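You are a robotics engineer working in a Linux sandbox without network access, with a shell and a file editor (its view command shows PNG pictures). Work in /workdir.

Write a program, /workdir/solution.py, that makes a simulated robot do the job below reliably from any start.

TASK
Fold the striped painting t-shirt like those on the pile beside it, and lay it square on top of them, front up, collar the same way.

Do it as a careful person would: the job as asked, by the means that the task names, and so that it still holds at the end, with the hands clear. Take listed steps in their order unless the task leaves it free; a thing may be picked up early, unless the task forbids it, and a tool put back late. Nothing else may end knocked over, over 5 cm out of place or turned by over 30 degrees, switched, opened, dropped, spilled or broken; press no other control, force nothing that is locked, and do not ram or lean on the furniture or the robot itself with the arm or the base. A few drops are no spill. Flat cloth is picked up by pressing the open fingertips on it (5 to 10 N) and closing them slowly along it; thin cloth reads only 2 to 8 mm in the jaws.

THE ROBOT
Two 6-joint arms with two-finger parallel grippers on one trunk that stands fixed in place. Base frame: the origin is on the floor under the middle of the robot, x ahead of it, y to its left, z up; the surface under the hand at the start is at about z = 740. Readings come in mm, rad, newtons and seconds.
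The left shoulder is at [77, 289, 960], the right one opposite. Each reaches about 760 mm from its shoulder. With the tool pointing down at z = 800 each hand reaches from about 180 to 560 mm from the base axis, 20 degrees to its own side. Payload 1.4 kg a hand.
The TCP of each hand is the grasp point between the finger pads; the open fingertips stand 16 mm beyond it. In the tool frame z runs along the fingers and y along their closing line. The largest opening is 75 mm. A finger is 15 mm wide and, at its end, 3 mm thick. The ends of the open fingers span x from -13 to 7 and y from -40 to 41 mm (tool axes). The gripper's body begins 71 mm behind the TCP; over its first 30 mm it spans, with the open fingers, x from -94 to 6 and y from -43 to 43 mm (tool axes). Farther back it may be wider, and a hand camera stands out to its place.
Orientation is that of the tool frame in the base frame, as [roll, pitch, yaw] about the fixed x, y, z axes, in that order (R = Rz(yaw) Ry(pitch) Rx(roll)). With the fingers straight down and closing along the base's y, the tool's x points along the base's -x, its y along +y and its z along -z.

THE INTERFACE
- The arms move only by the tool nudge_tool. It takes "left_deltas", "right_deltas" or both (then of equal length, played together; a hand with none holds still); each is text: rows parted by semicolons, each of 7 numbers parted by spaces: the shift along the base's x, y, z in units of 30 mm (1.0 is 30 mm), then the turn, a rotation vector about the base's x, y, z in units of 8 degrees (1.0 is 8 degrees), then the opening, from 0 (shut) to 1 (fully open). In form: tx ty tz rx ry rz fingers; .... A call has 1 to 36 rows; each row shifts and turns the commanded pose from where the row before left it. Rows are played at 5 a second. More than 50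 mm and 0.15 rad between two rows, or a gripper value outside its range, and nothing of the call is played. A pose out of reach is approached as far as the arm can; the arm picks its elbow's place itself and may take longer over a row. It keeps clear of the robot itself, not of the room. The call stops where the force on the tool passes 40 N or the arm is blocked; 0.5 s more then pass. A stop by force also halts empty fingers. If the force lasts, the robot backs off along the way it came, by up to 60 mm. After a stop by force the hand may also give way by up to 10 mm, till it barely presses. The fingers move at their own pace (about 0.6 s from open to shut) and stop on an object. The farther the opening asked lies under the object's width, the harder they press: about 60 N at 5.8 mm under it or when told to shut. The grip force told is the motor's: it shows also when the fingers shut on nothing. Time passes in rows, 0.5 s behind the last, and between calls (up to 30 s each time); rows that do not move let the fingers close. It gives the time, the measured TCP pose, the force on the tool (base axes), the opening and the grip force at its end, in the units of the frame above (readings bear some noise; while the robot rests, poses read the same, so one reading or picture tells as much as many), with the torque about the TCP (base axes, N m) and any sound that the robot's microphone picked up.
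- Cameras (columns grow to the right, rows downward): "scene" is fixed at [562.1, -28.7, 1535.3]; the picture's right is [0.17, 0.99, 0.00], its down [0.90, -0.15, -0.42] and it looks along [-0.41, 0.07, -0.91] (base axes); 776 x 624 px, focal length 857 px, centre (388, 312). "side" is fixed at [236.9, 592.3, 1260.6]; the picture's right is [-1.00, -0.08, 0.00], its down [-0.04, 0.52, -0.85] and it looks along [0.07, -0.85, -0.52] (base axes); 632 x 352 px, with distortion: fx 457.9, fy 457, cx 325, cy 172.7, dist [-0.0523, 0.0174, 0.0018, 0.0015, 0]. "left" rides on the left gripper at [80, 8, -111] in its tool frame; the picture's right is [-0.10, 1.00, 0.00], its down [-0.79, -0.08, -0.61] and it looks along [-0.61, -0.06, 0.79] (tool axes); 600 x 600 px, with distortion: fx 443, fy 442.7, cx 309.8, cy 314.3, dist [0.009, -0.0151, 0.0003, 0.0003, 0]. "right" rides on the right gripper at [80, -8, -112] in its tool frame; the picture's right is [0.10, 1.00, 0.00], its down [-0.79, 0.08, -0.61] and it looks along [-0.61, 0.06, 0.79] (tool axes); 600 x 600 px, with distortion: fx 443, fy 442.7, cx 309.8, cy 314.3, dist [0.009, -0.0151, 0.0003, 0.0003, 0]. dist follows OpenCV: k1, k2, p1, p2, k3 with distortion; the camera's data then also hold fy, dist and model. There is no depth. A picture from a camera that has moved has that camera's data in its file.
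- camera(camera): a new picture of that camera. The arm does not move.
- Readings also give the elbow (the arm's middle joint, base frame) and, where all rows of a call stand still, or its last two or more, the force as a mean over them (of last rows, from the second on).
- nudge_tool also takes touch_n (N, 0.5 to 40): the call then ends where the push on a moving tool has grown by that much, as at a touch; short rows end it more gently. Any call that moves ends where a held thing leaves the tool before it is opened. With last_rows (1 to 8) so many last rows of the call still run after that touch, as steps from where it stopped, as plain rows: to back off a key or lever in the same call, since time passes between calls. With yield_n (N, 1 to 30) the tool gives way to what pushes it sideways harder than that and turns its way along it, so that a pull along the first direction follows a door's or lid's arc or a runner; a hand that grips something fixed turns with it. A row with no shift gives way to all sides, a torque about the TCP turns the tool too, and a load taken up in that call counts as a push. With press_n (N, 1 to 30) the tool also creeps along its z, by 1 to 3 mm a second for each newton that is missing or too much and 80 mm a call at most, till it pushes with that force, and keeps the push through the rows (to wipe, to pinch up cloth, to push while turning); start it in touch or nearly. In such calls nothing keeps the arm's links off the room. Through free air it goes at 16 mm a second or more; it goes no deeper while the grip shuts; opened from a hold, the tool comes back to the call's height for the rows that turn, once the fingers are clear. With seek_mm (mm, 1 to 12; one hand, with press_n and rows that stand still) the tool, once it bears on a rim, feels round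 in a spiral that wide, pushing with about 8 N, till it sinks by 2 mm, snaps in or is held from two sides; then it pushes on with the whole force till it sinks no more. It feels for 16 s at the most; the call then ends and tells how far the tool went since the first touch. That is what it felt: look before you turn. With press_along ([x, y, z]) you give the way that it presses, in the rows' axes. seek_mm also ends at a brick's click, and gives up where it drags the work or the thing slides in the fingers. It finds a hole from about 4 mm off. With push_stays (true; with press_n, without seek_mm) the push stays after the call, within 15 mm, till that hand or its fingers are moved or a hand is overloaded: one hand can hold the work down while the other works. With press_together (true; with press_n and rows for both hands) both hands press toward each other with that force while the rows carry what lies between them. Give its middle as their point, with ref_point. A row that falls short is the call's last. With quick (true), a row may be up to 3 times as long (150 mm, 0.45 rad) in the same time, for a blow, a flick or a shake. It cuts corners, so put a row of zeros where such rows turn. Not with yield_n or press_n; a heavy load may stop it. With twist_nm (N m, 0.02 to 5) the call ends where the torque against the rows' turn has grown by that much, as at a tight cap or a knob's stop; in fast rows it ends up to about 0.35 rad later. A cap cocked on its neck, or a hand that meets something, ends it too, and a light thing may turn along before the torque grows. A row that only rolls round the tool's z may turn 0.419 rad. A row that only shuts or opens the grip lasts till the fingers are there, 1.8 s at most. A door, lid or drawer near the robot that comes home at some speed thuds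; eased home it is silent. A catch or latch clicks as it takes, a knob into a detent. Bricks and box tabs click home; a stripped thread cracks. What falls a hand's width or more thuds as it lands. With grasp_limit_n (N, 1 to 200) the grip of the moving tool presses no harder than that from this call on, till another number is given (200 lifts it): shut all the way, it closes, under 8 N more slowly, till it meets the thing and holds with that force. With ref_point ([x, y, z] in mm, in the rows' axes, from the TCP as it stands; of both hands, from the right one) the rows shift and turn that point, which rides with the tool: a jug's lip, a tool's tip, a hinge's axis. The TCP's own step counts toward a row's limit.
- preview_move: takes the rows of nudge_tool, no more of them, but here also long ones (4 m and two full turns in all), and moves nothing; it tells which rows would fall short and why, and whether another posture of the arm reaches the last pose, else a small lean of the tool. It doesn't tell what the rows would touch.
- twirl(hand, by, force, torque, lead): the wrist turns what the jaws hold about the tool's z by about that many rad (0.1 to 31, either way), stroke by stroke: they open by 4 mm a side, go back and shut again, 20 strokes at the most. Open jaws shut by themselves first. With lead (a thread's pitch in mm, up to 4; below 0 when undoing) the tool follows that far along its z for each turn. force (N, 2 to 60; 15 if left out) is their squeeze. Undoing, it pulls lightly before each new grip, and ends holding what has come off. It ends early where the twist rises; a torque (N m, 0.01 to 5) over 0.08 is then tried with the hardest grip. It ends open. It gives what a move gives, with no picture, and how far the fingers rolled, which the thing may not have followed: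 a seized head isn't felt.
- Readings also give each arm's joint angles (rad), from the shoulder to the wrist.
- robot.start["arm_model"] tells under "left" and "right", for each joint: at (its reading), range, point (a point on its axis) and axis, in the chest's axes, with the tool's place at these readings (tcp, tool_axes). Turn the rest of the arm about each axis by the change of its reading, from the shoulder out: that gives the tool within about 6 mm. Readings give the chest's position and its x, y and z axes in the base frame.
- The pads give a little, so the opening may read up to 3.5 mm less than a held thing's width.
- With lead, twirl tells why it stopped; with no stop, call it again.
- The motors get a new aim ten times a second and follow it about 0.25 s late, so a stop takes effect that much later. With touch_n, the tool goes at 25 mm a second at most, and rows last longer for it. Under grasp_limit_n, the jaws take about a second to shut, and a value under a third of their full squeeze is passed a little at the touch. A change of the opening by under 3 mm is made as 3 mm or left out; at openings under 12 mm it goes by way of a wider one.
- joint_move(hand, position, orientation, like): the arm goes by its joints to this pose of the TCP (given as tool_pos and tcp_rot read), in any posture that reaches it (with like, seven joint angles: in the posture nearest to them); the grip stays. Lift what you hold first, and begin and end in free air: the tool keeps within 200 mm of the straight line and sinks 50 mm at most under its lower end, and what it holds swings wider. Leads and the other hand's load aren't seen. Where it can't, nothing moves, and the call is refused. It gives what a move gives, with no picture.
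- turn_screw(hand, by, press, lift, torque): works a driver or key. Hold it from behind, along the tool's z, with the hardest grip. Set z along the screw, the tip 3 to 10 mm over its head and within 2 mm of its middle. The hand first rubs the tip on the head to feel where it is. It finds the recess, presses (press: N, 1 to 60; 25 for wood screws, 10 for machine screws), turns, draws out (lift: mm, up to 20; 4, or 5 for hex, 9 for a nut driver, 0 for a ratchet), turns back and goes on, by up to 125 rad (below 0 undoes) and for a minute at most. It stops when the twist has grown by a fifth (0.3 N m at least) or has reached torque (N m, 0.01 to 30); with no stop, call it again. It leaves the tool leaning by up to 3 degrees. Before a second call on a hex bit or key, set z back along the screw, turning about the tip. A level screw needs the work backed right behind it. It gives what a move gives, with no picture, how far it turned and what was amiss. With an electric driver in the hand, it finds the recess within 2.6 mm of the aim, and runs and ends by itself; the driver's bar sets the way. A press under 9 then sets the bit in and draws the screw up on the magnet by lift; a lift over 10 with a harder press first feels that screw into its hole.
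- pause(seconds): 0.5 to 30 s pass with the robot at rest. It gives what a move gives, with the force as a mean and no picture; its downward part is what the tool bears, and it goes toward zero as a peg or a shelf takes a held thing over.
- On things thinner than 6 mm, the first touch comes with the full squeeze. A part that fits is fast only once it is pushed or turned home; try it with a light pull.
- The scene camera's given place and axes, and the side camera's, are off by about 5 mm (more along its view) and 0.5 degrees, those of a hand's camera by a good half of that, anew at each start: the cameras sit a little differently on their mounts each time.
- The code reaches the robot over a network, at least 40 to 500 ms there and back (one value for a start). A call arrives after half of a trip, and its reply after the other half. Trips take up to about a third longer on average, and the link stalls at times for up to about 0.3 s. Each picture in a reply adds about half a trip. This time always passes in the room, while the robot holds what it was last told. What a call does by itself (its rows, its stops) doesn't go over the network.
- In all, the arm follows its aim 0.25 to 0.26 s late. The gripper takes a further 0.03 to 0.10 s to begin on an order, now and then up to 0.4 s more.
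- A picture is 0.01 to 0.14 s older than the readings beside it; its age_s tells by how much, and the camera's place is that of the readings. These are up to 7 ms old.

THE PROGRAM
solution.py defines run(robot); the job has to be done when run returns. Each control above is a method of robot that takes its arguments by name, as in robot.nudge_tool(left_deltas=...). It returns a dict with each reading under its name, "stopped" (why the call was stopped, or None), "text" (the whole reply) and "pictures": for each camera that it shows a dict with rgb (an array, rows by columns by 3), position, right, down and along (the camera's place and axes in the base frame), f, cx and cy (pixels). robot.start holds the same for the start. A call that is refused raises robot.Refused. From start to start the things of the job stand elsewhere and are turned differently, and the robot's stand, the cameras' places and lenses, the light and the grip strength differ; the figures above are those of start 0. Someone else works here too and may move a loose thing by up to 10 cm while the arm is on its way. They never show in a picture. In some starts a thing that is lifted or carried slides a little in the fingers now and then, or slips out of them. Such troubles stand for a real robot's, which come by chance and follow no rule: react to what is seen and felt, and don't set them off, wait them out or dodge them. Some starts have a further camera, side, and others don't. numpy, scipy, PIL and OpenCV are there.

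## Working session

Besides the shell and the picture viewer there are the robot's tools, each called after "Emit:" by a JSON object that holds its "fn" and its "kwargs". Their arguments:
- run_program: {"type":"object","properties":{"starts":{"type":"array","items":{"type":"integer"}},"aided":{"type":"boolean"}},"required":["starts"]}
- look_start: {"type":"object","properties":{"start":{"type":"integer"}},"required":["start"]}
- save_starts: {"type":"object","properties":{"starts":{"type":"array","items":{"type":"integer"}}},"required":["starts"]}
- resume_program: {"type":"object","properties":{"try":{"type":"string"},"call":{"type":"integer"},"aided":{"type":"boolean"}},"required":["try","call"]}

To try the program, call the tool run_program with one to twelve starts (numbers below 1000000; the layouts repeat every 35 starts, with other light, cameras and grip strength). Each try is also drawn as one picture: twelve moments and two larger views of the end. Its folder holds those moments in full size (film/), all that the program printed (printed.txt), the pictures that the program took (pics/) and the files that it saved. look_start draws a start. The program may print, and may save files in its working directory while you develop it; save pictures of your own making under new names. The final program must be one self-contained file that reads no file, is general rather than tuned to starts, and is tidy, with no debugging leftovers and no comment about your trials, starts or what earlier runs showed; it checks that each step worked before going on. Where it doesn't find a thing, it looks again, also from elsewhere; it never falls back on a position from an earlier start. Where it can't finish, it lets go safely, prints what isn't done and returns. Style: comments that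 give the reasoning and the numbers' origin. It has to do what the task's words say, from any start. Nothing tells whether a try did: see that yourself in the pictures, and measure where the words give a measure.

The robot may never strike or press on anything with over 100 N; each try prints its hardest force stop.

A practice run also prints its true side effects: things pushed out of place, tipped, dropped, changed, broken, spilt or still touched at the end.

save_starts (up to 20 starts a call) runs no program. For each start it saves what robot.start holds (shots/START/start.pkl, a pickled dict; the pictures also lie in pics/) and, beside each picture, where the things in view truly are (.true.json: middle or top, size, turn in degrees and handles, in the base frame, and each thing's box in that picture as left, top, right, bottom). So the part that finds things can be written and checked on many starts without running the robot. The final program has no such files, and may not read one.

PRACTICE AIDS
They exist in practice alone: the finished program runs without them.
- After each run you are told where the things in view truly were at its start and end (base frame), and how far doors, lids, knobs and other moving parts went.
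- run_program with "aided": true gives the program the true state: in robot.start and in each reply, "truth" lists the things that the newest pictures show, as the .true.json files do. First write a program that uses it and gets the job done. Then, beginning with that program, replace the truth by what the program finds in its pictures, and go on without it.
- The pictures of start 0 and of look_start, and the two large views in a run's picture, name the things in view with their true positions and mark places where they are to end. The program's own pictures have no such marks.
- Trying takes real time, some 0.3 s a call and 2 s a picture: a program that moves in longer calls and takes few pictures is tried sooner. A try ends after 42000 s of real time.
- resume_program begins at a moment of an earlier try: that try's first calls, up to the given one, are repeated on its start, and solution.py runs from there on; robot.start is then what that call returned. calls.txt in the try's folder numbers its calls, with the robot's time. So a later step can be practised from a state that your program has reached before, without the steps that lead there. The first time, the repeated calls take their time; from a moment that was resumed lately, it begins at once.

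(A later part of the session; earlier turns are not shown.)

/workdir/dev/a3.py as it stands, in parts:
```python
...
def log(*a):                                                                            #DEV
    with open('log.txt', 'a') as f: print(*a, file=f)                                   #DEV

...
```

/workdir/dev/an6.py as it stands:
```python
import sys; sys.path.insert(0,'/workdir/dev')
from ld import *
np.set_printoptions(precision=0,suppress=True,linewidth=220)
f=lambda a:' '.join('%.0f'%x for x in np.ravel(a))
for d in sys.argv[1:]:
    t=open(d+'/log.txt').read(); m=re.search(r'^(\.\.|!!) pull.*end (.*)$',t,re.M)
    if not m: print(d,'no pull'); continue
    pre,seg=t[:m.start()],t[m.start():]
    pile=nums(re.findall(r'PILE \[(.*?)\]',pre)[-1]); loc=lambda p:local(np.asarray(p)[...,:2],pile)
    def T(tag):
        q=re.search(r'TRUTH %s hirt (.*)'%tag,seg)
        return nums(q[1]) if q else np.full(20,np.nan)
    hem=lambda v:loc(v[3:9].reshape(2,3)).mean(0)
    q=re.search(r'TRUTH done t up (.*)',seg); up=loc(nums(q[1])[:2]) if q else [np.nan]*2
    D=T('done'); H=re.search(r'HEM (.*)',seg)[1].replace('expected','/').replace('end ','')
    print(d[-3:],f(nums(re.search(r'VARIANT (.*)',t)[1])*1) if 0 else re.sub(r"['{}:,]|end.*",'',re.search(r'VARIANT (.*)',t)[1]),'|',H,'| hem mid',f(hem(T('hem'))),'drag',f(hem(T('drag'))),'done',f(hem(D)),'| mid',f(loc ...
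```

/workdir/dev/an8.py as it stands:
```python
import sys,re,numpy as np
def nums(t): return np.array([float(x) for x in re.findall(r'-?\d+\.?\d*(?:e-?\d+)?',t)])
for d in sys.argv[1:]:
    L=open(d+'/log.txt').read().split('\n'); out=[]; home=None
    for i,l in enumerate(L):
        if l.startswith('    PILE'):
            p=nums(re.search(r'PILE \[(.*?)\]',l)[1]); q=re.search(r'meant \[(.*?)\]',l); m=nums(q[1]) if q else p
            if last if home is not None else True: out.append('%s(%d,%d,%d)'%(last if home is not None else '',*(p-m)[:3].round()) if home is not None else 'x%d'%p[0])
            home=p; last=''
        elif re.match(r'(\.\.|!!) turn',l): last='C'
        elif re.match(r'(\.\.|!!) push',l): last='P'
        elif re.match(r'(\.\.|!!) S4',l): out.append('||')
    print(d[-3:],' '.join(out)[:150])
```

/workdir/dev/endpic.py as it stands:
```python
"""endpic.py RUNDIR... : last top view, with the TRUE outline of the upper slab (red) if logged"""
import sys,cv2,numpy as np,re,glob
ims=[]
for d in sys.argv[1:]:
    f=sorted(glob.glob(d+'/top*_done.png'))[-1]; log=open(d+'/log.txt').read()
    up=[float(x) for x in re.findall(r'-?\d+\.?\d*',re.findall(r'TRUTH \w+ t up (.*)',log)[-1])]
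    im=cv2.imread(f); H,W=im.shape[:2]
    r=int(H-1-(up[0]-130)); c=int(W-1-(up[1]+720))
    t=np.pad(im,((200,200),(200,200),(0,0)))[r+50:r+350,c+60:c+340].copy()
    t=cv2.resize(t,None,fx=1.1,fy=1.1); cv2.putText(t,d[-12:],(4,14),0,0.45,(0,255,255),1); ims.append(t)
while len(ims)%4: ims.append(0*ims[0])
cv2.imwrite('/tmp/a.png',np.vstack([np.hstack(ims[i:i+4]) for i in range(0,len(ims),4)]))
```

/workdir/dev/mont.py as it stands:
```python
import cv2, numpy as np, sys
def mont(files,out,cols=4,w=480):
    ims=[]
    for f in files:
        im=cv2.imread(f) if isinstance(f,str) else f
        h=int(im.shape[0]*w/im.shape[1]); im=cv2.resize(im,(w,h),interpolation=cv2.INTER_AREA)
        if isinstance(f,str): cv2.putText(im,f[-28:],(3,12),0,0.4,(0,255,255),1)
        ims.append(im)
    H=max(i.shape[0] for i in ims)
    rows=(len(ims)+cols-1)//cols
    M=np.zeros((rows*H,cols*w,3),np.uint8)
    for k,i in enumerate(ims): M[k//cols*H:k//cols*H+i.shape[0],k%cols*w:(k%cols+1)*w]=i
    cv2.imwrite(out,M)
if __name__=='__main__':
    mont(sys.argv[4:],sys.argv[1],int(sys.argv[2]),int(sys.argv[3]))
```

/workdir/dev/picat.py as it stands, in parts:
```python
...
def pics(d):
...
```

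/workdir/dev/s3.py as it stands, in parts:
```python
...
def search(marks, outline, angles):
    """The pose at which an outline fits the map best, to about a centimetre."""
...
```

Emit:
{"fn": "run_program", "kwargs": {"starts": [262,276,280,281,282,284,287,288,293,302,304,305], "aided": true}}

```text
start 262: the program ran to its end; ended at 242 s after 190 calls; force stops 0; side effects: none; picture: runs/020_start262/film.png
truly, at the start (base frame, mm): striped t-shirt middle [438.0, 120.0, 742.0], its own corners (two of the hem, then the upper outer ends) [[170.0, 219.0, 742.0], [259.0, -102.0, 742.0], [616.0, -93.0, 743.0], [482.0, 393.0, 743.0]], the middle of its top edge [634.0, 173.0, 742.0], 100% lying open; folded striped t-shirt middle [330.0, -325.0, 771.0], turned -89.0 degrees; folded striped t-shirt middle [340.0, -321.0, 750.0], turned -91.0 degrees
truly, at the end (base frame, mm): striped t-shirt middle [322.0, -316.0, 793.0], its own corners (two of the hem, then the upper outer ends) [[407.0, -267.0, 792.0], [412.0, -327.0, 790.0], [358.0, -267.0, 796.0], [368.0, -335.0, 793.0]], the middle of its top edge [433.0, -333.0, 781.0], 29% lying open; folded striped t-shirt middle [317.0, -325.0, 771.0], turned -90.0 degrees; folded striped t-shirt middle [328.0, -327.0, 750.0], turned -91.0 degrees

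start 276: the program ran to its end; ended at 285 s after 174 calls; force stops 0; side effects: none; picture: runs/020_start276/film.png
truly, at the start (base frame, mm): striped t-shirt middle [416.0, 103.0, 742.0], its own corners (two of the hem, then the upper outer ends) [[184.0, 269.0, 742.0], [185.0, -64.0, 742.0], [532.0, -149.0, 743.0], [530.0, 356.0, 743.0]], the middle of its top edge [619.0, 104.0, 742.0], 100% lying open; folded striped t-shirt middle [330.0, -375.0, 771.0], turned -89.0 degrees; folded striped t-shirt middle [340.0, -371.0, 750.0], turned -91.0 degrees
truly, at the end (base frame, mm): striped t-shirt middle [332.0, -372.0, 795.0], its own corners (two of the hem, then the upper outer ends) [[426.0, -347.0, 791.0], [427.0, -396.0, 789.0], [353.0, -310.0, 806.0], [373.0, -360.0, 787.0]], the middle of its top edge [440.0, -377.0, 784.0], 27% lying open; folded striped t-shirt middle [336.0, -377.0, 771.0], turned -91.0 degrees; folded striped t-shirt middle [348.0, -378.0, 750.0], turned -91.0 degrees

start 280: the program ran to its end; ended at 243 s after 172 calls; force stops 0; side effects: none; picture: runs/020_start280/film.png
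truly, at the start (base frame, mm): striped t-shirt middle [445.0, 49.0, 742.0], its own corners (two of the hem, then the upper outer ends) [[195.0, 185.0, 742.0], [236.0, -145.0, 742.0], [590.0, -187.0, 743.0], [528.0, 314.0, 743.0]], the middle of its top edge [646.0, 74.0, 742.0], 100% lying open; folded striped t-shirt middle [330.0, -425.0, 771.0], turned -89.0 degrees; folded striped t-shirt middle [340.0, -421.0, 750.0], turned -91.0 degrees
truly, at the end (base frame, mm): striped t-shirt middle [339.0, -423.0, 794.0], its own corners (two of the hem, then the upper outer ends) [[416.0, -384.0, 792.0], [425.0, -435.0, 788.0], [369.0, -366.0, 804.0], [367.0, -402.0, 791.0]], the middle of its top edge [452.0, -427.0, 796.0], 28% lying open; folded striped t-shirt middle [347.0, -424.0, 771.0], turned -84.0 degrees; folded striped t-shirt middle [360.0, -402.0, 750.0], turned -79.0 degrees

start 281: the program ran to its end; ended at 282 s after 179 calls; force stops 0; side effects: none; picture: runs/020_start281/film.png
truly, at the start (base frame, mm): striped t-shirt middle [411.0, -8.0, 742.0], its own corners (two of the hem, then the upper outer ends) [[177.0, 155.0, 742.0], [183.0, -178.0, 742.0], [530.0, -258.0, 743.0], [522.0, 246.0, 743.0]], the middle of its top edge [614.0, -4.0, 742.0], 100% lying open; folded striped t-shirt middle [330.0, -425.0, 771.0], turned -89.0 degrees; folded striped t-shirt middle [340.0, -421.0, 750.0], turned -91.0 degrees
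truly, at the end (base frame, mm): striped t-shirt middle [321.0, -422.0, 795.0], its own corners (two of the hem, then the upper outer ends) [[420.0, -384.0, 795.0], [407.0, -427.0, 793.0], [365.0, -385.0, 803.0], [341.0, -410.0, 790.0]], the middle of its top edge [426.0, -428.0, 786.0], 29% lying open; folded striped t-shirt middle [324.0, -425.0, 771.0], turned -90.0 degrees; folded striped t-shirt middle [338.0, -429.0, 750.0], turned -91.0 degrees

start 282: the program ran to its end; ended at 229 s after 158 calls; force stops 0; side effects: none; picture: runs/020_start282/film.png
truly, at the start (base frame, mm): striped t-shirt middle [430.0, 9.0, 742.0], its own corners (two of the hem, then the upper outer ends) [[232.0, 215.0, 742.0], [172.0, -113.0, 742.0], [497.0, -260.0, 743.0], [588.0, 237.0, 743.0]], the middle of its top edge [630.0, -27.0, 742.0], 100% lying open; folded striped t-shirt middle [330.0, -475.0, 771.0], turned -89.0 degrees; folded striped t-shirt middle [340.0, -471.0, 750.0], turned -91.0 degrees
truly, at the end (base frame, mm): striped t-shirt middle [330.0, -473.0, 794.0], its own corners (two of the hem, then the upper outer ends) [[416.0, -450.0, 792.0], [415.0, -488.0, 789.0], [356.0, -405.0, 800.0], [392.0, -447.0, 792.0]], the middle of its top edge [444.0, -475.0, 786.0], 27% lying open; folded striped t-shirt middle [347.0, -473.0, 771.0], turned -90.0 degrees; folded striped t-shirt middle [358.0, -478.0, 750.0], turned -91.0 degrees

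start 284: the program ran to its end; ended at 230 s after 174 calls; force stops 0; side effects: none; picture: runs/020_start284/film.png
truly, at the start (base frame, mm): striped t-shirt middle [473.0, 106.0, 742.0], its own corners (two of the hem, then the upper outer ends) [[222.0, 242.0, 742.0], [265.0, -89.0, 742.0], [619.0, -130.0, 743.0], [555.0, 371.0, 743.0]], the middle of its top edge [674.0, 132.0, 742.0], 100% lying open; folded striped t-shirt middle [330.0, -375.0, 771.0], turned -89.0 degrees; folded striped t-shirt middle [340.0, -371.0, 750.0], turned -91.0 degrees
truly, at the end (base frame, mm): striped t-shirt middle [337.0, -373.0, 794.0], its own corners (two of the hem, then the upper outer ends) [[436.0, -340.0, 792.0], [424.0, -389.0, 790.0], [388.0, -348.0, 800.0], [358.0, -344.0, 790.0]], the middle of its top edge [421.0, -374.0, 792.0], 27% lying open; folded striped t-shirt middle [328.0, -375.0, 771.0], turned -91.0 degrees; folded striped t-shirt middle [343.0, -379.0, 750.0], turned -91.0 degrees

start 287: the program ran to its end; ended at 280 s after 173 calls; force stops 0; side effects: none; picture: runs/020_start287/film.png
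truly, at the start (base frame, mm): striped t-shirt middle [446.0, 98.0, 742.0], its own corners (two of the hem, then the upper outer ends) [[186.0, 215.0, 742.0], [252.0, -111.0, 742.0], [609.0, -126.0, 743.0], [508.0, 368.0, 743.0]], the middle of its top edge [645.0, 139.0, 742.0], 100% lying open; folded striped t-shirt middle [330.0, -375.0, 771.0], turned -89.0 degrees; folded striped t-shirt middle [340.0, -371.0, 750.0], turned -91.0 degrees
truly, at the end (base frame, mm): striped t-shirt middle [328.0, -368.0, 794.0], its own corners (two of the hem, then the upper outer ends) [[419.0, -347.0, 791.0], [415.0, -394.0, 788.0], [366.0, -327.0, 803.0], [341.0, -338.0, 791.0]], the middle of its top edge [413.0, -373.0, 791.0], 27% lying open; folded striped t-shirt middle [326.0, -375.0, 771.0], turned -90.0 degrees; folded striped t-shirt middle [340.0, -378.0, 750.0], turned -91.0 degrees

start 288: the program ran to its end; ended at 282 s after 191 calls; force stops 0; side effects: none; picture: runs/020_start288/film.png
truly, at the start (base frame, mm): striped t-shirt middle [457.0, 64.0, 742.0], its own corners (two of the hem, then the upper outer ends) [[220.0, 223.0, 742.0], [232.0, -110.0, 742.0], [581.0, -184.0, 743.0], [563.0, 320.0, 743.0]], the middle of its top edge [660.0, 71.0, 742.0], 100% lying open; folded striped t-shirt middle [330.0, -425.0, 771.0], turned -89.0 degrees; folded striped t-shirt middle [340.0, -421.0, 750.0], turned -91.0 degrees
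truly, at the end (base frame, mm): striped t-shirt middle [321.0, -417.0, 794.0], its own corners (two of the hem, then the upper outer ends) [[414.0, -389.0, 790.0], [404.0, -432.0, 788.0], [377.0, -392.0, 794.0], [346.0, -402.0, 788.0]], the middle of its top edge [428.0, -426.0, 783.0], 30% lying open; folded striped t-shirt middle [324.0, -422.0, 771.0], turned -90.0 degrees; folded striped t-shirt middle [336.0, -421.0, 750.0], turned -90.0 degrees

start 293: the program ran to its end; ended at 220 s after 174 calls; force stops 0; side effects: none; picture: runs/020_start293/film.png
truly, at the start (base frame, mm): striped t-shirt middle [474.0, 17.0, 742.0], its own corners (two of the hem, then the upper outer ends) [[211.0, 128.0, 742.0], [285.0, -197.0, 742.0], [642.0, -204.0, 743.0], [530.0, 288.0, 743.0]], the middle of its top edge [672.0, 62.0, 742.0], 100% lying open; folded striped t-shirt middle [330.0, -425.0, 771.0], turned -89.0 degrees; folded striped t-shirt middle [340.0, -421.0, 750.0], turned -91.0 degrees
truly, at the end (base frame, mm): striped t-shirt middle [334.0, -432.0, 794.0], its own corners (two of the hem, then the upper outer ends) [[429.0, -392.0, 790.0], [430.0, -454.0, 789.0], [350.0, -394.0, 810.0], [371.0, -440.0, 790.0]], the middle of its top edge [441.0, -433.0, 787.0], 28% lying open; folded striped t-shirt middle [347.0, -423.0, 771.0], turned -91.0 degrees; folded striped t-shirt middle [361.0, -425.0, 750.0], turned -90.0 degrees

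start 302: the program ran to its end; ended at 330 s after 187 calls; force stops 0; side effects: none; picture: runs/020_start302/film.png
truly, at the start (base frame, mm): striped t-shirt middle [418.0, 42.0, 742.0], its own corners (two of the hem, then the upper outer ends) [[203.0, 229.0, 742.0], [172.0, -102.0, 742.0], [509.0, -220.0, 743.0], [556.0, 282.0, 743.0]], the middle of its top edge [620.0, 23.0, 742.0], 100% lying open; folded striped t-shirt middle [330.0, -425.0, 771.0], turned -89.0 degrees; folded striped t-shirt middle [340.0, -421.0, 750.0], turned -91.0 degrees
truly, at the end (base frame, mm): striped t-shirt middle [320.0, -422.0, 794.0], its own corners (two of the hem, then the upper outer ends) [[428.0, -352.0, 790.0], [410.0, -432.0, 787.0], [362.0, -376.0, 792.0], [337.0, -445.0, 796.0]], the middle of its top edge [428.0, -434.0, 789.0], 28% lying open; folded striped t-shirt middle [316.0, -428.0, 771.0], turned -91.0 degrees; folded striped t-shirt middle [324.0, -428.0, 750.0], turned -91.0 degrees

start 304: the program ran to its end; ended at 273 s after 177 calls; force stops 0; side effects: none; picture: runs/020_start304/film.png
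truly, at the start (base frame, mm): striped t-shirt middle [462.0, 21.0, 742.0], its own corners (two of the hem, then the upper outer ends) [[194.0, 118.0, 742.0], [284.0, -203.0, 742.0], [641.0, -191.0, 743.0], [504.0, 295.0, 743.0]], the middle of its top edge [657.0, 76.0, 742.0], 100% lying open; folded striped t-shirt middle [330.0, -425.0, 771.0], turned -89.0 degrees; folded striped t-shirt middle [340.0, -421.0, 750.0], turned -91.0 degrees
truly, at the end (base frame, mm): striped t-shirt middle [334.0, -427.0, 794.0], its own corners (two of the hem, then the upper outer ends) [[417.0, -406.0, 792.0], [419.0, -451.0, 792.0], [372.0, -375.0, 798.0], [372.0, -429.0, 795.0]], the middle of its top edge [443.0, -434.0, 783.0], 28% lying open; folded striped t-shirt middle [332.0, -427.0, 771.0], turned -91.0 degrees; folded striped t-shirt middle [343.0, -430.0, 750.0], turned -92.0 degrees

start 305: the program ran to its end; ended at 281 s after 155 calls; force stops 0; side effects: none; picture: runs/020_start305/film.png
truly, at the start (base frame, mm): striped t-shirt middle [444.0, 118.0, 742.0], its own corners (two of the hem, then the upper outer ends) [[250.0, 326.0, 742.0], [184.0, 0.0, 742.0], [507.0, -152.0, 743.0], [606.0, 343.0, 743.0]], the middle of its top edge [643.0, 78.0, 742.0], 100% lying open; folded striped t-shirt middle [330.0, -375.0, 771.0], turned -89.0 degrees; folded striped t-shirt middle [340.0, -371.0, 750.0], turned -91.0 degrees
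truly, at the end (base frame, mm): striped t-shirt middle [337.0, -373.0, 795.0], its own corners (two of the hem, then the upper outer ends) [[419.0, -363.0, 791.0], [433.0, -388.0, 789.0], [356.0, -312.0, 809.0], [378.0, -320.0, 792.0]], the middle of its top edge [448.0, -380.0, 783.0], 27% lying open; folded striped t-shirt middle [337.0, -373.0, 771.0], turned -89.0 degrees; folded striped t-shirt middle [354.0, -364.0, 750.0], turned -86.0 degrees
```

```bash
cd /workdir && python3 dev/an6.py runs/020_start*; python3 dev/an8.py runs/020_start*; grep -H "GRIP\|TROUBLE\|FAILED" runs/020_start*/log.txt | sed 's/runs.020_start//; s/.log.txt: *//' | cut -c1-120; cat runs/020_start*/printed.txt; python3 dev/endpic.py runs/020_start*
```

```text
262  | 335 / 333 swing 15 beside -1.00 | hem mid 318 28 drag 92 27 done 92 28 | mid 4 10 neck 114 -8 cuff2 49 -9 slab -2 1 | R 5 -2 17 11
276  | 337 / 336 swing 17 beside -1.00 | hem mid 318 33 drag 92 7 done 92 8 | mid -2 8 neck 105 3 cuff2 38 20 slab 1 4 | R 6 2 3 3
280  | 346 / 335 swing 18 beside -1.00 | hem mid 316 31 drag 74 10 done 73 9 | mid -10 6 neck 70 -22 cuff2 20 23 slab -2 2 | R 3 -2 13 7
281  | 331 / 333 swing 1 beside -1.00 | hem mid 318 27 drag 91 21 done 90 22 | mid -2 8 neck 103 -1 cuff2 18 19 slab 0 3 | R 6 -8 1 17
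282  | 350 / 337 swing 6 beside -1.00 | hem mid 324 33 drag 72 8 done 72 8 | mid -13 3 neck 101 3 cuff2 48 30 slab 3 3 | R -5 1 -6 -4
284  | 312 / 322 swing -2 beside -1.00 | hem mid 306 23 drag 101 14 done 100 14 | mid 8 7 neck 91 5 cuff2 29 36 slab -2 4 | R 6 -6 4 12
287  | 329 / 317 swing 3 beside -1.00 | hem mid 310 21 drag 91 7 done 90 8 | mid 1 12 neck 87 6 cuff2 17 43 slab -0 5 | R 6 -2 5 19
288  | 324 / 331 swing 7 beside -1.00 | hem mid 315 25 drag 85 12 done 85 12 | mid -4 7 neck 104 -5 cuff2 22 22 slab -1 1 | R 6 -10 -2 16
293  | 339 / 325 swing 24 beside -1.00 | hem mid 315 40 drag 84 4 done 83 5 | mid -13 -5 neck 94 -6 cuff2 25 -12 slab 1 3 | R 1 -13 -7 0
302  | 334 / 334 swing -0 beside -1.00 | hem mid 325 26 drag 103 35 done 103 38 | mid 5 8 neck 113 -4 cuff2 21 -15 slab 1 2 | R 7 -6 14 11
304  | 331 / 330 swing 4 beside -1.00 | hem mid 316 24 drag 87 3 done 86 5 | mid 3 5 neck 112 0 cuff2 42 3 slab 0 5 | R 6 -4 4 7
305  | 335 / 334 swing -4 beside -1.00 | hem mid 315 6 drag 88 -0 done 89 0 | mid -0 4 neck 109 -6 cuff2 42 56 slab -0 4 | R 5 -5 8 1
262 x331 P(-1,0,2) C(-2,6,2) || C(5,15,4) P(6,6,-2)
276 x329 P(1,-5,1) C(-1,0,1) || C(6,8,6) P(18,0,-1)
280 x331 P(-1,-3,2) C(-7,-6,-1) || C(1,13,7) P(28,2,6)
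281 x329 P(1,-3,2) C(-10,-22,-1) C(-6,-2,2) || C(-5,19,8) P(6,5,-3)
282 x324 P(2,-3,2) C(-1,-7,1) || C(4,3,4) P(17,-1,0)
284 x328 P(1,-1,1) C(-4,0,1) || C(3,12,6) P(14,4,0)
287 x334 P(1,0,1) C(-7,-7,-2) || C(5,17,5) P(10,9,-1)
288 x329 P(3,-5,1) C(-34,-51,-19) C(-5,8,1) || C(-1,13,5) P(6,9,-1)
293 x326 P(2,-3,2) C(-4,-11,0) || C(4,4,6) P(19,-6,1)
302 x327 P(7,-6,2) C(-16,-35,-5) C(-9,12,2) C(1,11,-1) || C(5,9,4) P(4,1,-4)
304 x329 P(4,-2,1) C(-1,-5,1) || C(6,8,5) P(18,0,0)
305 x328 P(0,-3,2) C(-1,-9,0) || C(10,9,7) P(22,1,2)
262GRIP [5.7 3.1] lag [ 0.  -0.  -0.8 -1.9]
262GRIP [4.7 2.6] lag [ 1.6 -2.3  3.5 -5.1]
262GRIP [3.1 2.6] lag [ 4.2  5.6 -5.5  8.8]
276GRIP [2.9 3.4] lag [-3.   1.4 -0.1 -3. ]
276GRIP [4.1 2.9] lag [ 0.2 -2.9  4.  -4.2]
276GRIP [3.1 2.9] lag [ 3.6  5.2 -5.5  7.9]
280GRIP [3.  3.1] lag [-3.1  2.8 -0.6 -0. ]
280GRIP [2.9 2.5] lag [-2.  -1.8  6.4 -4.4]
280GRIP [3.4 2.7] lag [ 1.5  7.  -5.1 10.6]
281GRIP [3.1 3.1] lag [-0.9  2.2 -1.5  0.5]
281GRIP [2.8 3.1] lag [ 2.4 -1.7  5.1 -3.3]
281GRIP [3.1 2.8] lag [ 2.3  4.8 -6.7  9.6]
282GRIP [3.2 3.2] lag [-0.5  1.2 -0.9 -1.3]
282GRIP [3.2 3.8] lag [ 3.6 -2.   6.  -5.7]
282GRIP [3.5 2.9] lag [ 5.4  4.1 -6.1  9.8]
284GRIP [3.4 2.9] lag [ 1.   2.1 -1.9 -1.2]
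284GRIP [2.7 3.4] lag [ 2.2 -2.7  5.1 -5.5]
284GRIP [4.  2.9] lag [ 3.3  5.1 -4.4  7.4]
287GRIP [3.6 3.1] lag [-1.4  0.1  0.1 -0.8]
287GRIP [2.9 3.8] lag [ 0.4 -3.1  3.3 -4.2]
287GRIP [4.2 3.1] lag [ 4.4  5.1 -5.7 10.1]
288GRIP [3.2 2.9] lag [-0.9  3.7 -0.6 -1.9]
288GRIP [3.2 4. ] lag [ 3.1 -1.   3.  -5.3]
288GRIP [3.2 3.1] lag [ 4.6  8.2 -6.3  9.6]
293GRIP [3.  3.4] lag [ 2.   2.8  0.1 -0.9]
293GRIP [2.9 3. ] lag [ 1.3 -2.9  3.4 -5.4]
293GRIP [3.5 2.6] lag [ 4.8  6.3 -6.6  9.3]
302GRIP [3.3 3.3] lag [-0.3 -0.2  3.1  1.9]
302GRIP [3.6 2.7] lag [-1.9 -5.3  4.7 -2.2]
302GRIP [3.  2.5] lag [ 3.5  4.8 -6.3 13.3]
304GRIP [3.1 3.2] lag [ 0.  -2.8 -0.5 -1.6]
304GRIP [3.2 2.5] lag [ 1.  -4.6  3.8 -7.6]
304GRIP [3.4 2.9] lag [ 6.6  2.9 -4.9  6.4]
305GRIP [3.  3.2] lag [-5.2  4.7 -2.3 -4.5]
305GRIP [5.7 2.9] lag [ 4.4 -1.4  5.6 -3.9]
305GRIP [4.3 4.2] lag [ 5.3  7.  -4.8 10.9]
```

View /tmp/a.png

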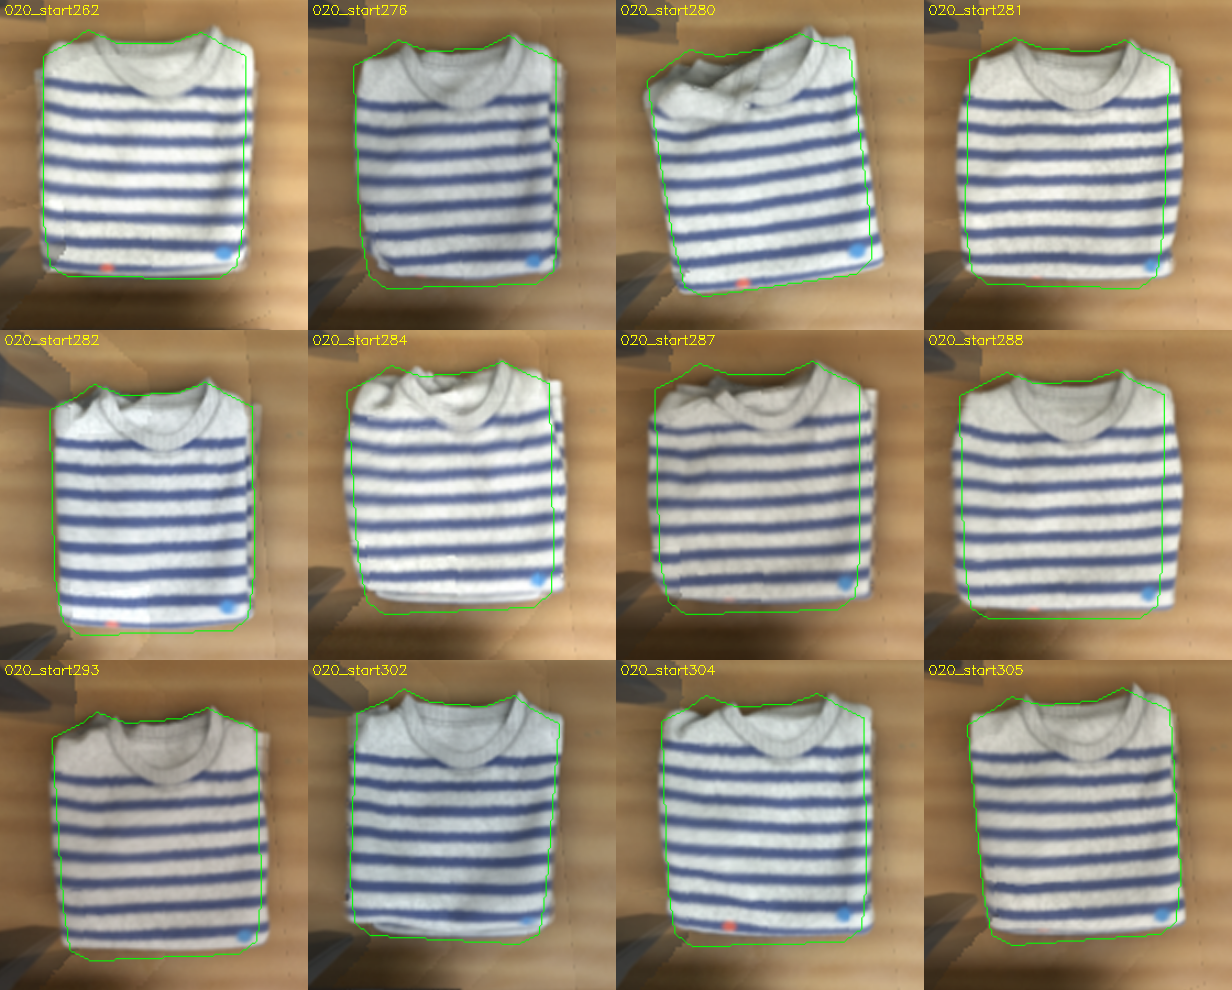

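```bash
cd /workdir && python3 dev/mont.py /tmp/a.png 5 340 $(python3 dev/picat.py hover3:left,pinch3:left,S41:left,S41:scene,sideview1:right runs/020_start{280,284,287,281}); grep -h "pinch \[\|S4 \|S4\]" runs/020_start{280,284,287,281}/log.txt | grep -v "^\[" | cut -c1-200
```

```text
    pinch [215.5 -71.3 566.2 -15.8] [ -4.2 -18.9  -0.   18.1  24.3   0. ]
    pinch [410.9 408.9 266.9 114.8] [-102.8   -0.4   -0.    77.1    0.     0. ]
    pinch [387.8  11.4 545.9 -20.6] [-56.6  20.    7.   30.2  20.5   7. ]
    S4 length 400 span 147 aside 0 skew -1.3
.. S4 slack/stand/table/gap [  8.  91. 126.  15.] spare 0 of 16 end [ 366. -116.  819.  -20.   24.  -32.  510. -142.  821.   25.    8.  -26.]
    pinch [215.8 -39.8 565.9  19.8] [ -3.2 -25.4  -0.   19.4  25.4   0.1]
    pinch [419.6 417.2 275.1 156.9] [-101.6   -4.    -0.    77.9    4.5   -0. ]
    pinch [397.7  20.9 551.3  -9.5] [-56.9  20.    7.   29.9  19.    7. ]
    S4 length 389 span 142 aside -1 skew -4.3
.. S4 slack/stand/table/gap [  8.  88. 125.  15.] spare 0 of 15 end [ 375. -102.  821.  -18.   24.  -34.  514. -135.  819.   27.    9.  -26.]
    pinch [214.7 -62.3 558.2  27.4] [  1.5 -26.9   0.   24.1  23.5   0.1]
    pinch [405.6 410.6 271.  152.8] [-102.1   -6.4   -0.    77.3    4.4   -0. ]
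    pinch [391.6  21.2 542.4 -10.7] [-56.3  20.    7.   30.4  16.1   7. ]
    S4 length 384 span 139 aside -1 skew 1.5
.. S4 slack/stand/table/gap [  8.  76. 123.  15.] spare 0 of 16 end [ 369. -113.  820.  -19.   26.  -34.  506. -142.  820.   26.    7.  -24.]
    pinch [210.5 -96.6 565.4 -85. ] [ -9.8 -33.   -0.1  10.8  18.    0. ]
    pinch [425.3 412.2 264.9 137.1] [-103.2   -1.7   -0.    76.7    2.4   -0. ]
    pinch [387.6   9.5 545.4 -22.4] [-56.4  20.    7.   30.4  20.5   7. ]
    S4 length 398 span 146 aside -0 skew 0.2
.. S4 slack/stand/table/gap [  9.  65. 122.  37.] spare 22 of 16 end [ 363. -117.  820.  -16.   25.  -35.  508. -139.  820.   31.    9.  -24.]
```

View /tmp/a.png

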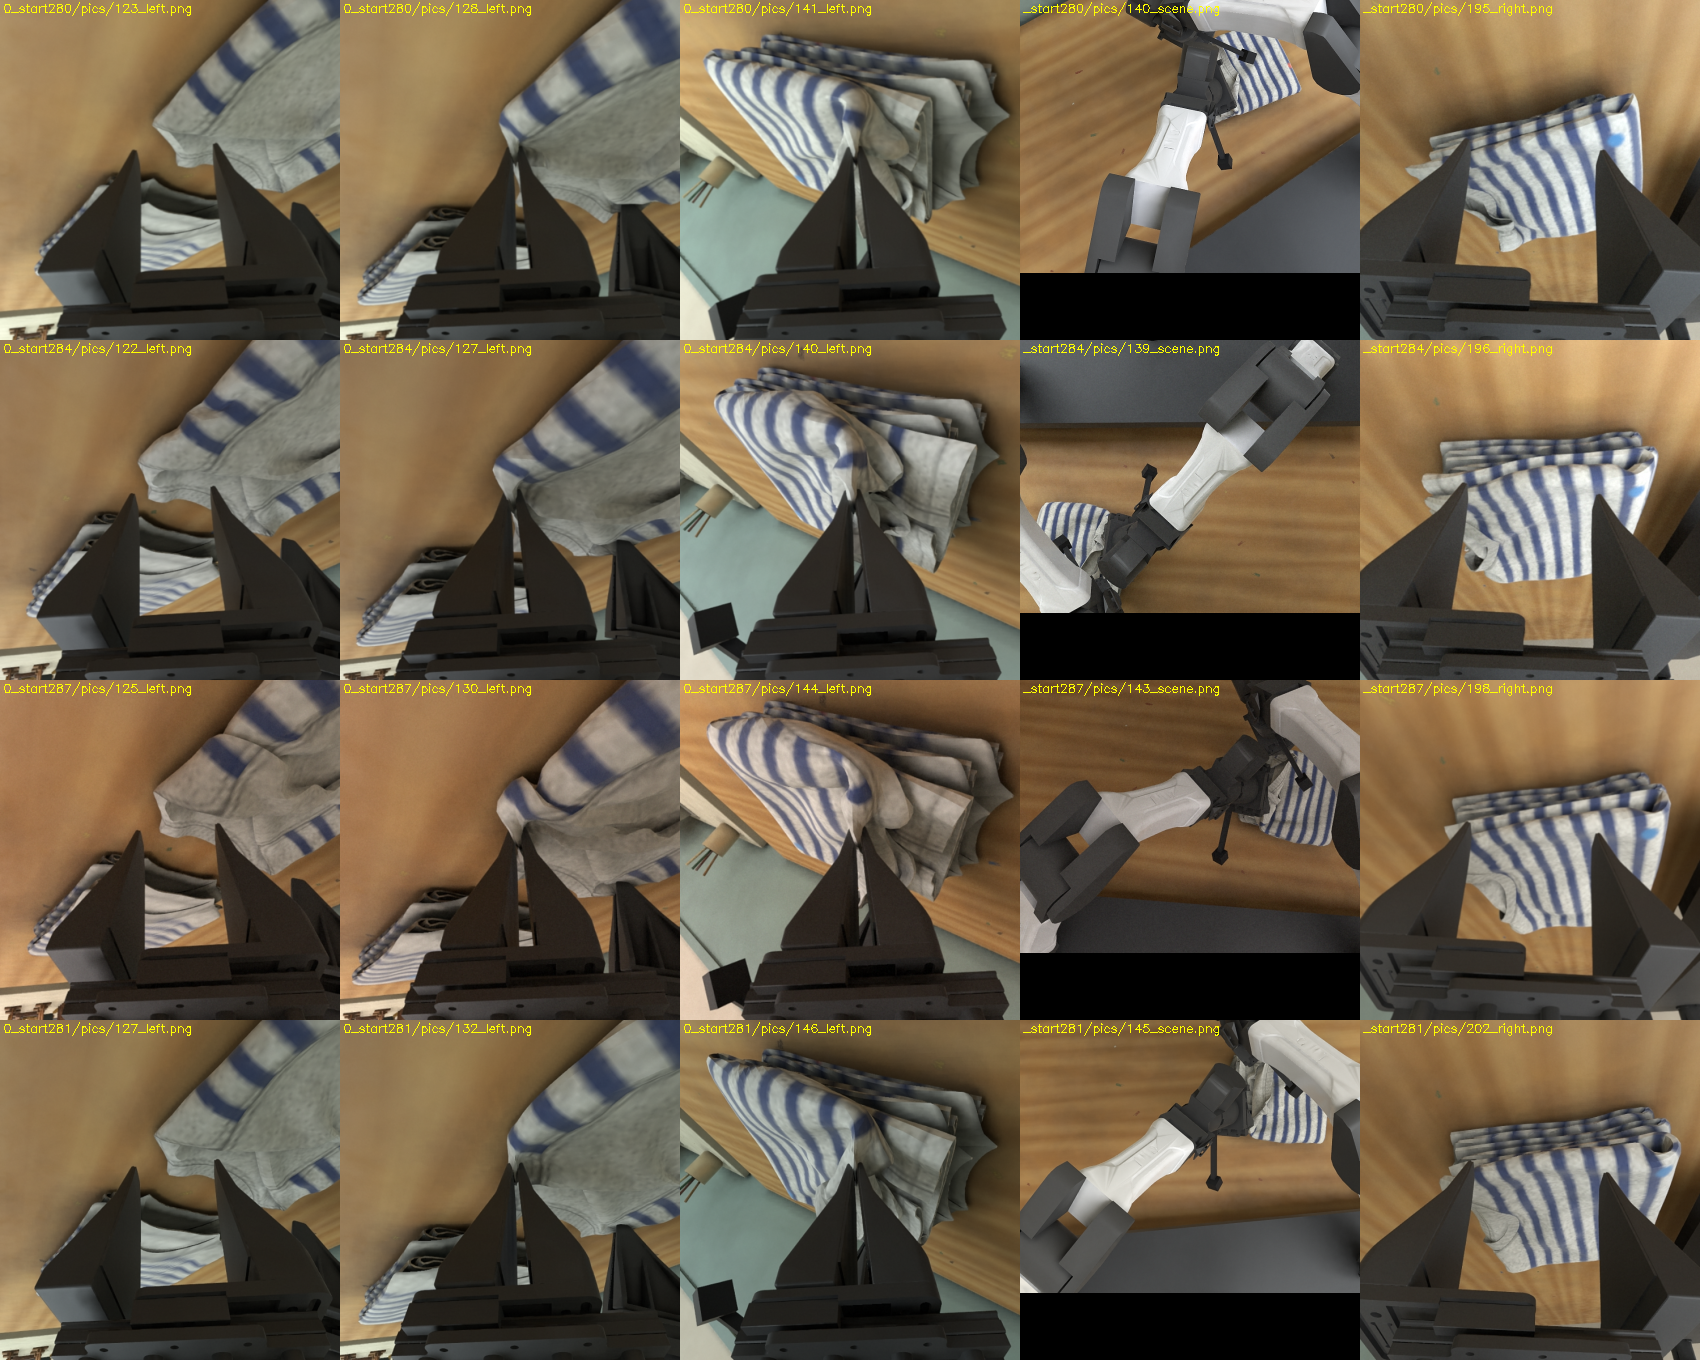

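```bash
cd /workdir && python3 - <<'EOF'
import sys,cv2,numpy as np,re,glob
sys.path.insert(0,'dev')
from picat import pics
ims=[]
for s in (280,284,287,282,304,281):
    d='runs/020_start%d'%s
    P=pics(d); i=[k for k,(t,f) in enumerate(P) if t=='S41'][-1]
    after=[f for t,f in P[i+1:] if 'right' in f]
    last=[f for t,f in P if t.startswith('see pile') and 'right' in f][-3]
    for f in (after[0],last):
        im=cv2.imread(f); t=cv2.resize(im[100:480,60:540],None,fx=.85,fy=.85); cv2.putText(t,f[-28:],(4,14),0,0.45,(0,255,255),1); ims.append(t)
cv2.imwrite('/tmp/a.png',np.vstack([np.hstack(ims[i:i+4]) for i in range(0,len(ims),4)]))
EOF
```

```text
(no output)
```

View /tmp/a.png

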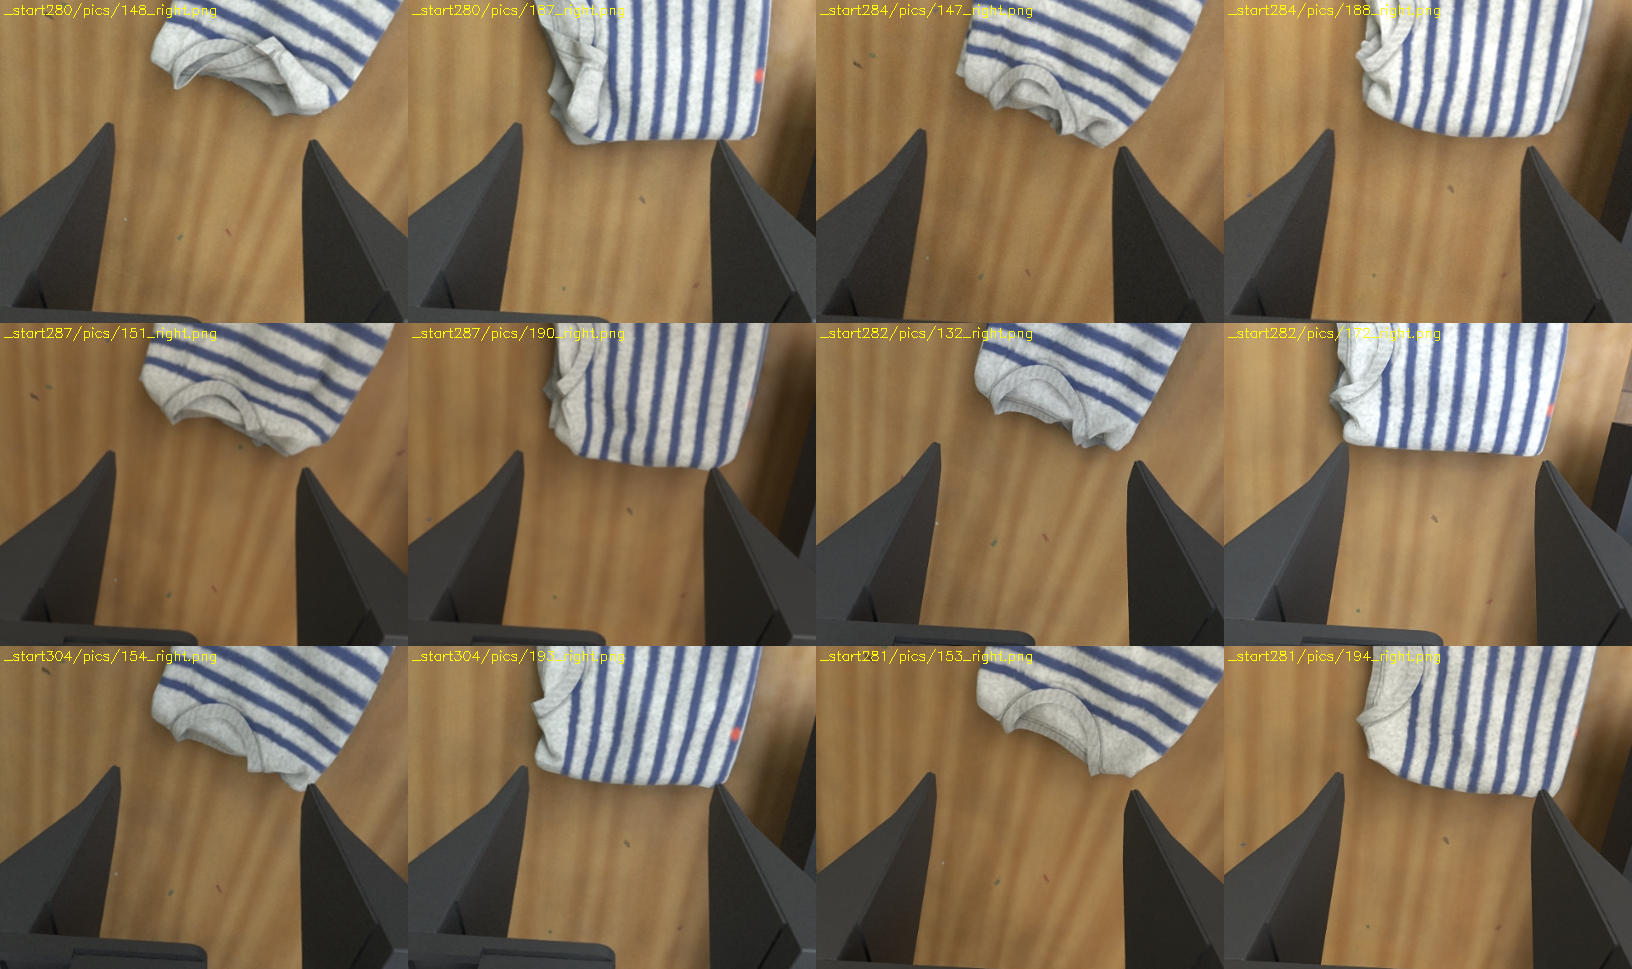

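```bash
cd /workdir && python3 - <<'EOF'
import sys,re,glob,numpy as np
sys.path.insert(0,'dev')
nums=lambda t:np.array([float(x) for x in re.findall(r'-?\d+\.?\d*(?:e-?\d+)?',t)])
for b in ('018','019','020'):
    R=[]
    for d in sorted(glob.glob('runs/%s_start*'%b)):
        t=open(d+'/log.txt').read(); m=re.search(r'S4 length (.*)',t); pre=t[:m.start()]
        g=re.findall(r'GRIP (.*)',pre)[-1]; v=nums(m[1]); h=nums(re.search(r'HEM (.*)',t)[1])
        gg=nums(g); R.append(np.r_[gg[:2],v[3],h[2],h[0]-h[1]])
        print(d[-12:],g,'| skew %.1f swing %.0f'%(v[3],h[2]), re.findall(r'edge moved (.*)',pre)[-1])
    R=np.array(R); print(b,'mean',R.mean(0).round(1),'sd',R.std(0).round(1),'corr skew/swing',np.corrcoef(R[:,2],R[:,3])[0,1].round(2),np.polyfit(R[:,2],R[:,3],1).round(1))
EOF
python3 dev/mont.py /tmp/a.png 6 280 $(python3 dev/picat.py S41:left runs/019_start2{29,39,48,56,33,35,38,41,36,37,43,27} runs/020_start{262,276,281,288,302,305,280,284,287,282,304,293})
```

```text
018_start211 [2.7 2.6] lag [ 3.1  5.  -5.1  6.6] | skew -0.4 swing -1 [ 7. 10.]
018_start212 [2.9 2. ] lag [ 5.7  3.5 -7.4 12. ] | skew -0.1 swing -6 [ 6. 16.]
018_start213 [2.5 3.2] lag [ 2.6  6.5 -2.4  4.1] | skew -6.0 swing -25 [ 7. 13.]
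018_start214 [2.9 2. ] lag [ 4.1  6.7 -1.8  2.2] | skew -5.3 swing 1 [10. 12.]
018_start216 [3.1 2.7] lag [ 4.2  4.8 -6.5  7.4] | skew -7.7 swing -1 [ 5. 13.]
018_start217 [3.2 2. ] lag [ 5.4  3.5 -8.  10.3] | skew -3.2 swing 7 [ 5. 11.]
018_start218 [3.1 2.1] lag [ 6.3  4.4 -7.1  9.3] | skew -0.4 swing 6 [10. 10.]
018_start220 [3. 3.] lag [ 3.3  5.4 -4.5  6.4] | skew -5.2 swing -8 [10. 13.]
018_start221 [2.8 2.8] lag [ 3.6  5.4 -3.   8.7] | skew 3.0 swing -23 [ 9. 14.]
018_start222 [3.2 2.8] lag [ 1.9  4.6 -4.7  6.2] | skew 1.3 swing -12 [ 7. 12.]
018_start224 [2.4 1.8] lag [ 6.8  3.5 -7.2 11.9] | skew 8.9 swing -10 [10. 11.]
018_start226 [2.3 2. ] lag [ 3.8  6.  -5.1  4.5] | skew -2.1 swing -9 [ 7. 12.]
018 mean [ 2.8  2.4 -1.4 -6.8 -3.4] sd [0.3 0.5 4.4 9.7 7.5] corr skew/swing -0.2 [-0.4 -7.4]
019_start227 [3.  1.5] lag [ 6.5  3.2 -9.1 10.8] | skew 2.7 swing 20 [11. 11.]
019_start229 [3.3 3. ] lag [ 6.9  4.8 -3.6  6. ] | skew -6.0 swing -4 [ 8. 13.]
019_start233 [3. 3.] lag [ 3.9  5.7 -4.4  7.6] | skew -2.5 swing -9 [11. 13.]
019_start235 [2.5 2.9] lag [ 2.3  7.6 -1.5  1.5] | skew -5.1 swing -11 [12.  8.]
019_start236 [3.2 3.2] lag [ 0.7  3.8 -1.   4.6] | skew -4.5 swing -3 [ 9. 14.]
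019_start237 [2.5 2.9] lag [ 9.5  4.9 -5.8  6. ] | skew 1.6 swing -4 [14.  7.]
019_start238 [3.6 3.1] lag [ 1.9  7.3 -1.8  7.4] | skew -2.8 swing -13 [12. 13.]
019_start239 [2.9 3.2] lag [ 3.5  5.2 -7.8  6.3] | skew -1.9 swing 10 [11. 10.]
019_start241 [3.2 2.7] lag [ 5.   4.8 -4.6  8.7] | skew -2.6 swing 3 [ 9. 13.]
019_start243 [2.8 4.8] lag [ 2.6  7.6 -4.   7.6] | skew -4.9 swing -11 [ 9. 12.]
019_start248 [2.7 3.1] lag [ 3.9  3.7 -3.5  5.6] | skew -2.3 swing -17 [10. 12.]
019_start256 [2.4 2.1] lag [ 4.6  3.9 -5.4 12.2] | skew 4.1 swing 6 [10. 11.]
019 mean [ 2.9  3.  -2.  -2.8  2.5] sd [ 0.3  0.7  3.1 10.3  5.9] corr skew/swing 0.59 [2.  1.2]
020_start262 [3.1 2.6] lag [ 4.2  5.6 -5.5  8.8] | skew -4.8 swing 15 [6. 9.]
020_start276 [3.1 2.9] lag [ 3.6  5.2 -5.5  7.9] | skew -3.6 swing 17 [7. 8.]
020_start280 [3.4 2.7] lag [ 1.5  7.  -5.1 10.6] | skew -1.3 swing 18 [8. 8.]
020_start281 [3.1 2.8] lag [ 2.3  4.8 -6.7  9.6] | skew 0.2 swing 1 [7. 6.]
020_start282 [3.5 2.9] lag [ 5.4  4.1 -6.1  9.8] | skew -2.5 swing 6 [6. 9.]
020_start284 [4.  2.9] lag [ 3.3  5.1 -4.4  7.4] | skew -4.3 swing -2 [7. 9.]
020_start287 [4.2 3.1] lag [ 4.4  5.1 -5.7 10.1] | skew 1.5 swing 3 [11.  8.]
020_start288 [3.2 3.1] lag [ 4.6  8.2 -6.3  9.6] | skew -2.5 swing 7 [9. 6.]
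020_start293 [3.5 2.6] lag [ 4.8  6.3 -6.6  9.3] | skew -0.8 swing 24 [10.  7.]
020_start302 [3.  2.5] lag [ 3.5  4.8 -6.3 13.3] | skew 4.0 swing -0 [9. 7.]
020_start304 [3.4 2.9] lag [ 6.6  2.9 -4.9  6.4] | skew -1.4 swing 4 [9. 7.]
020_start305 [4.3 4.2] lag [ 5.3  7.  -4.8 10.9] | skew -2.4 swing -4 [7. 8.]
020 mean [ 3.5  2.9 -1.5  7.4  3. ] sd [0.4 0.4 2.4 8.6 7.5] corr skew/swing -0.24 [-0.8  6.2]
```

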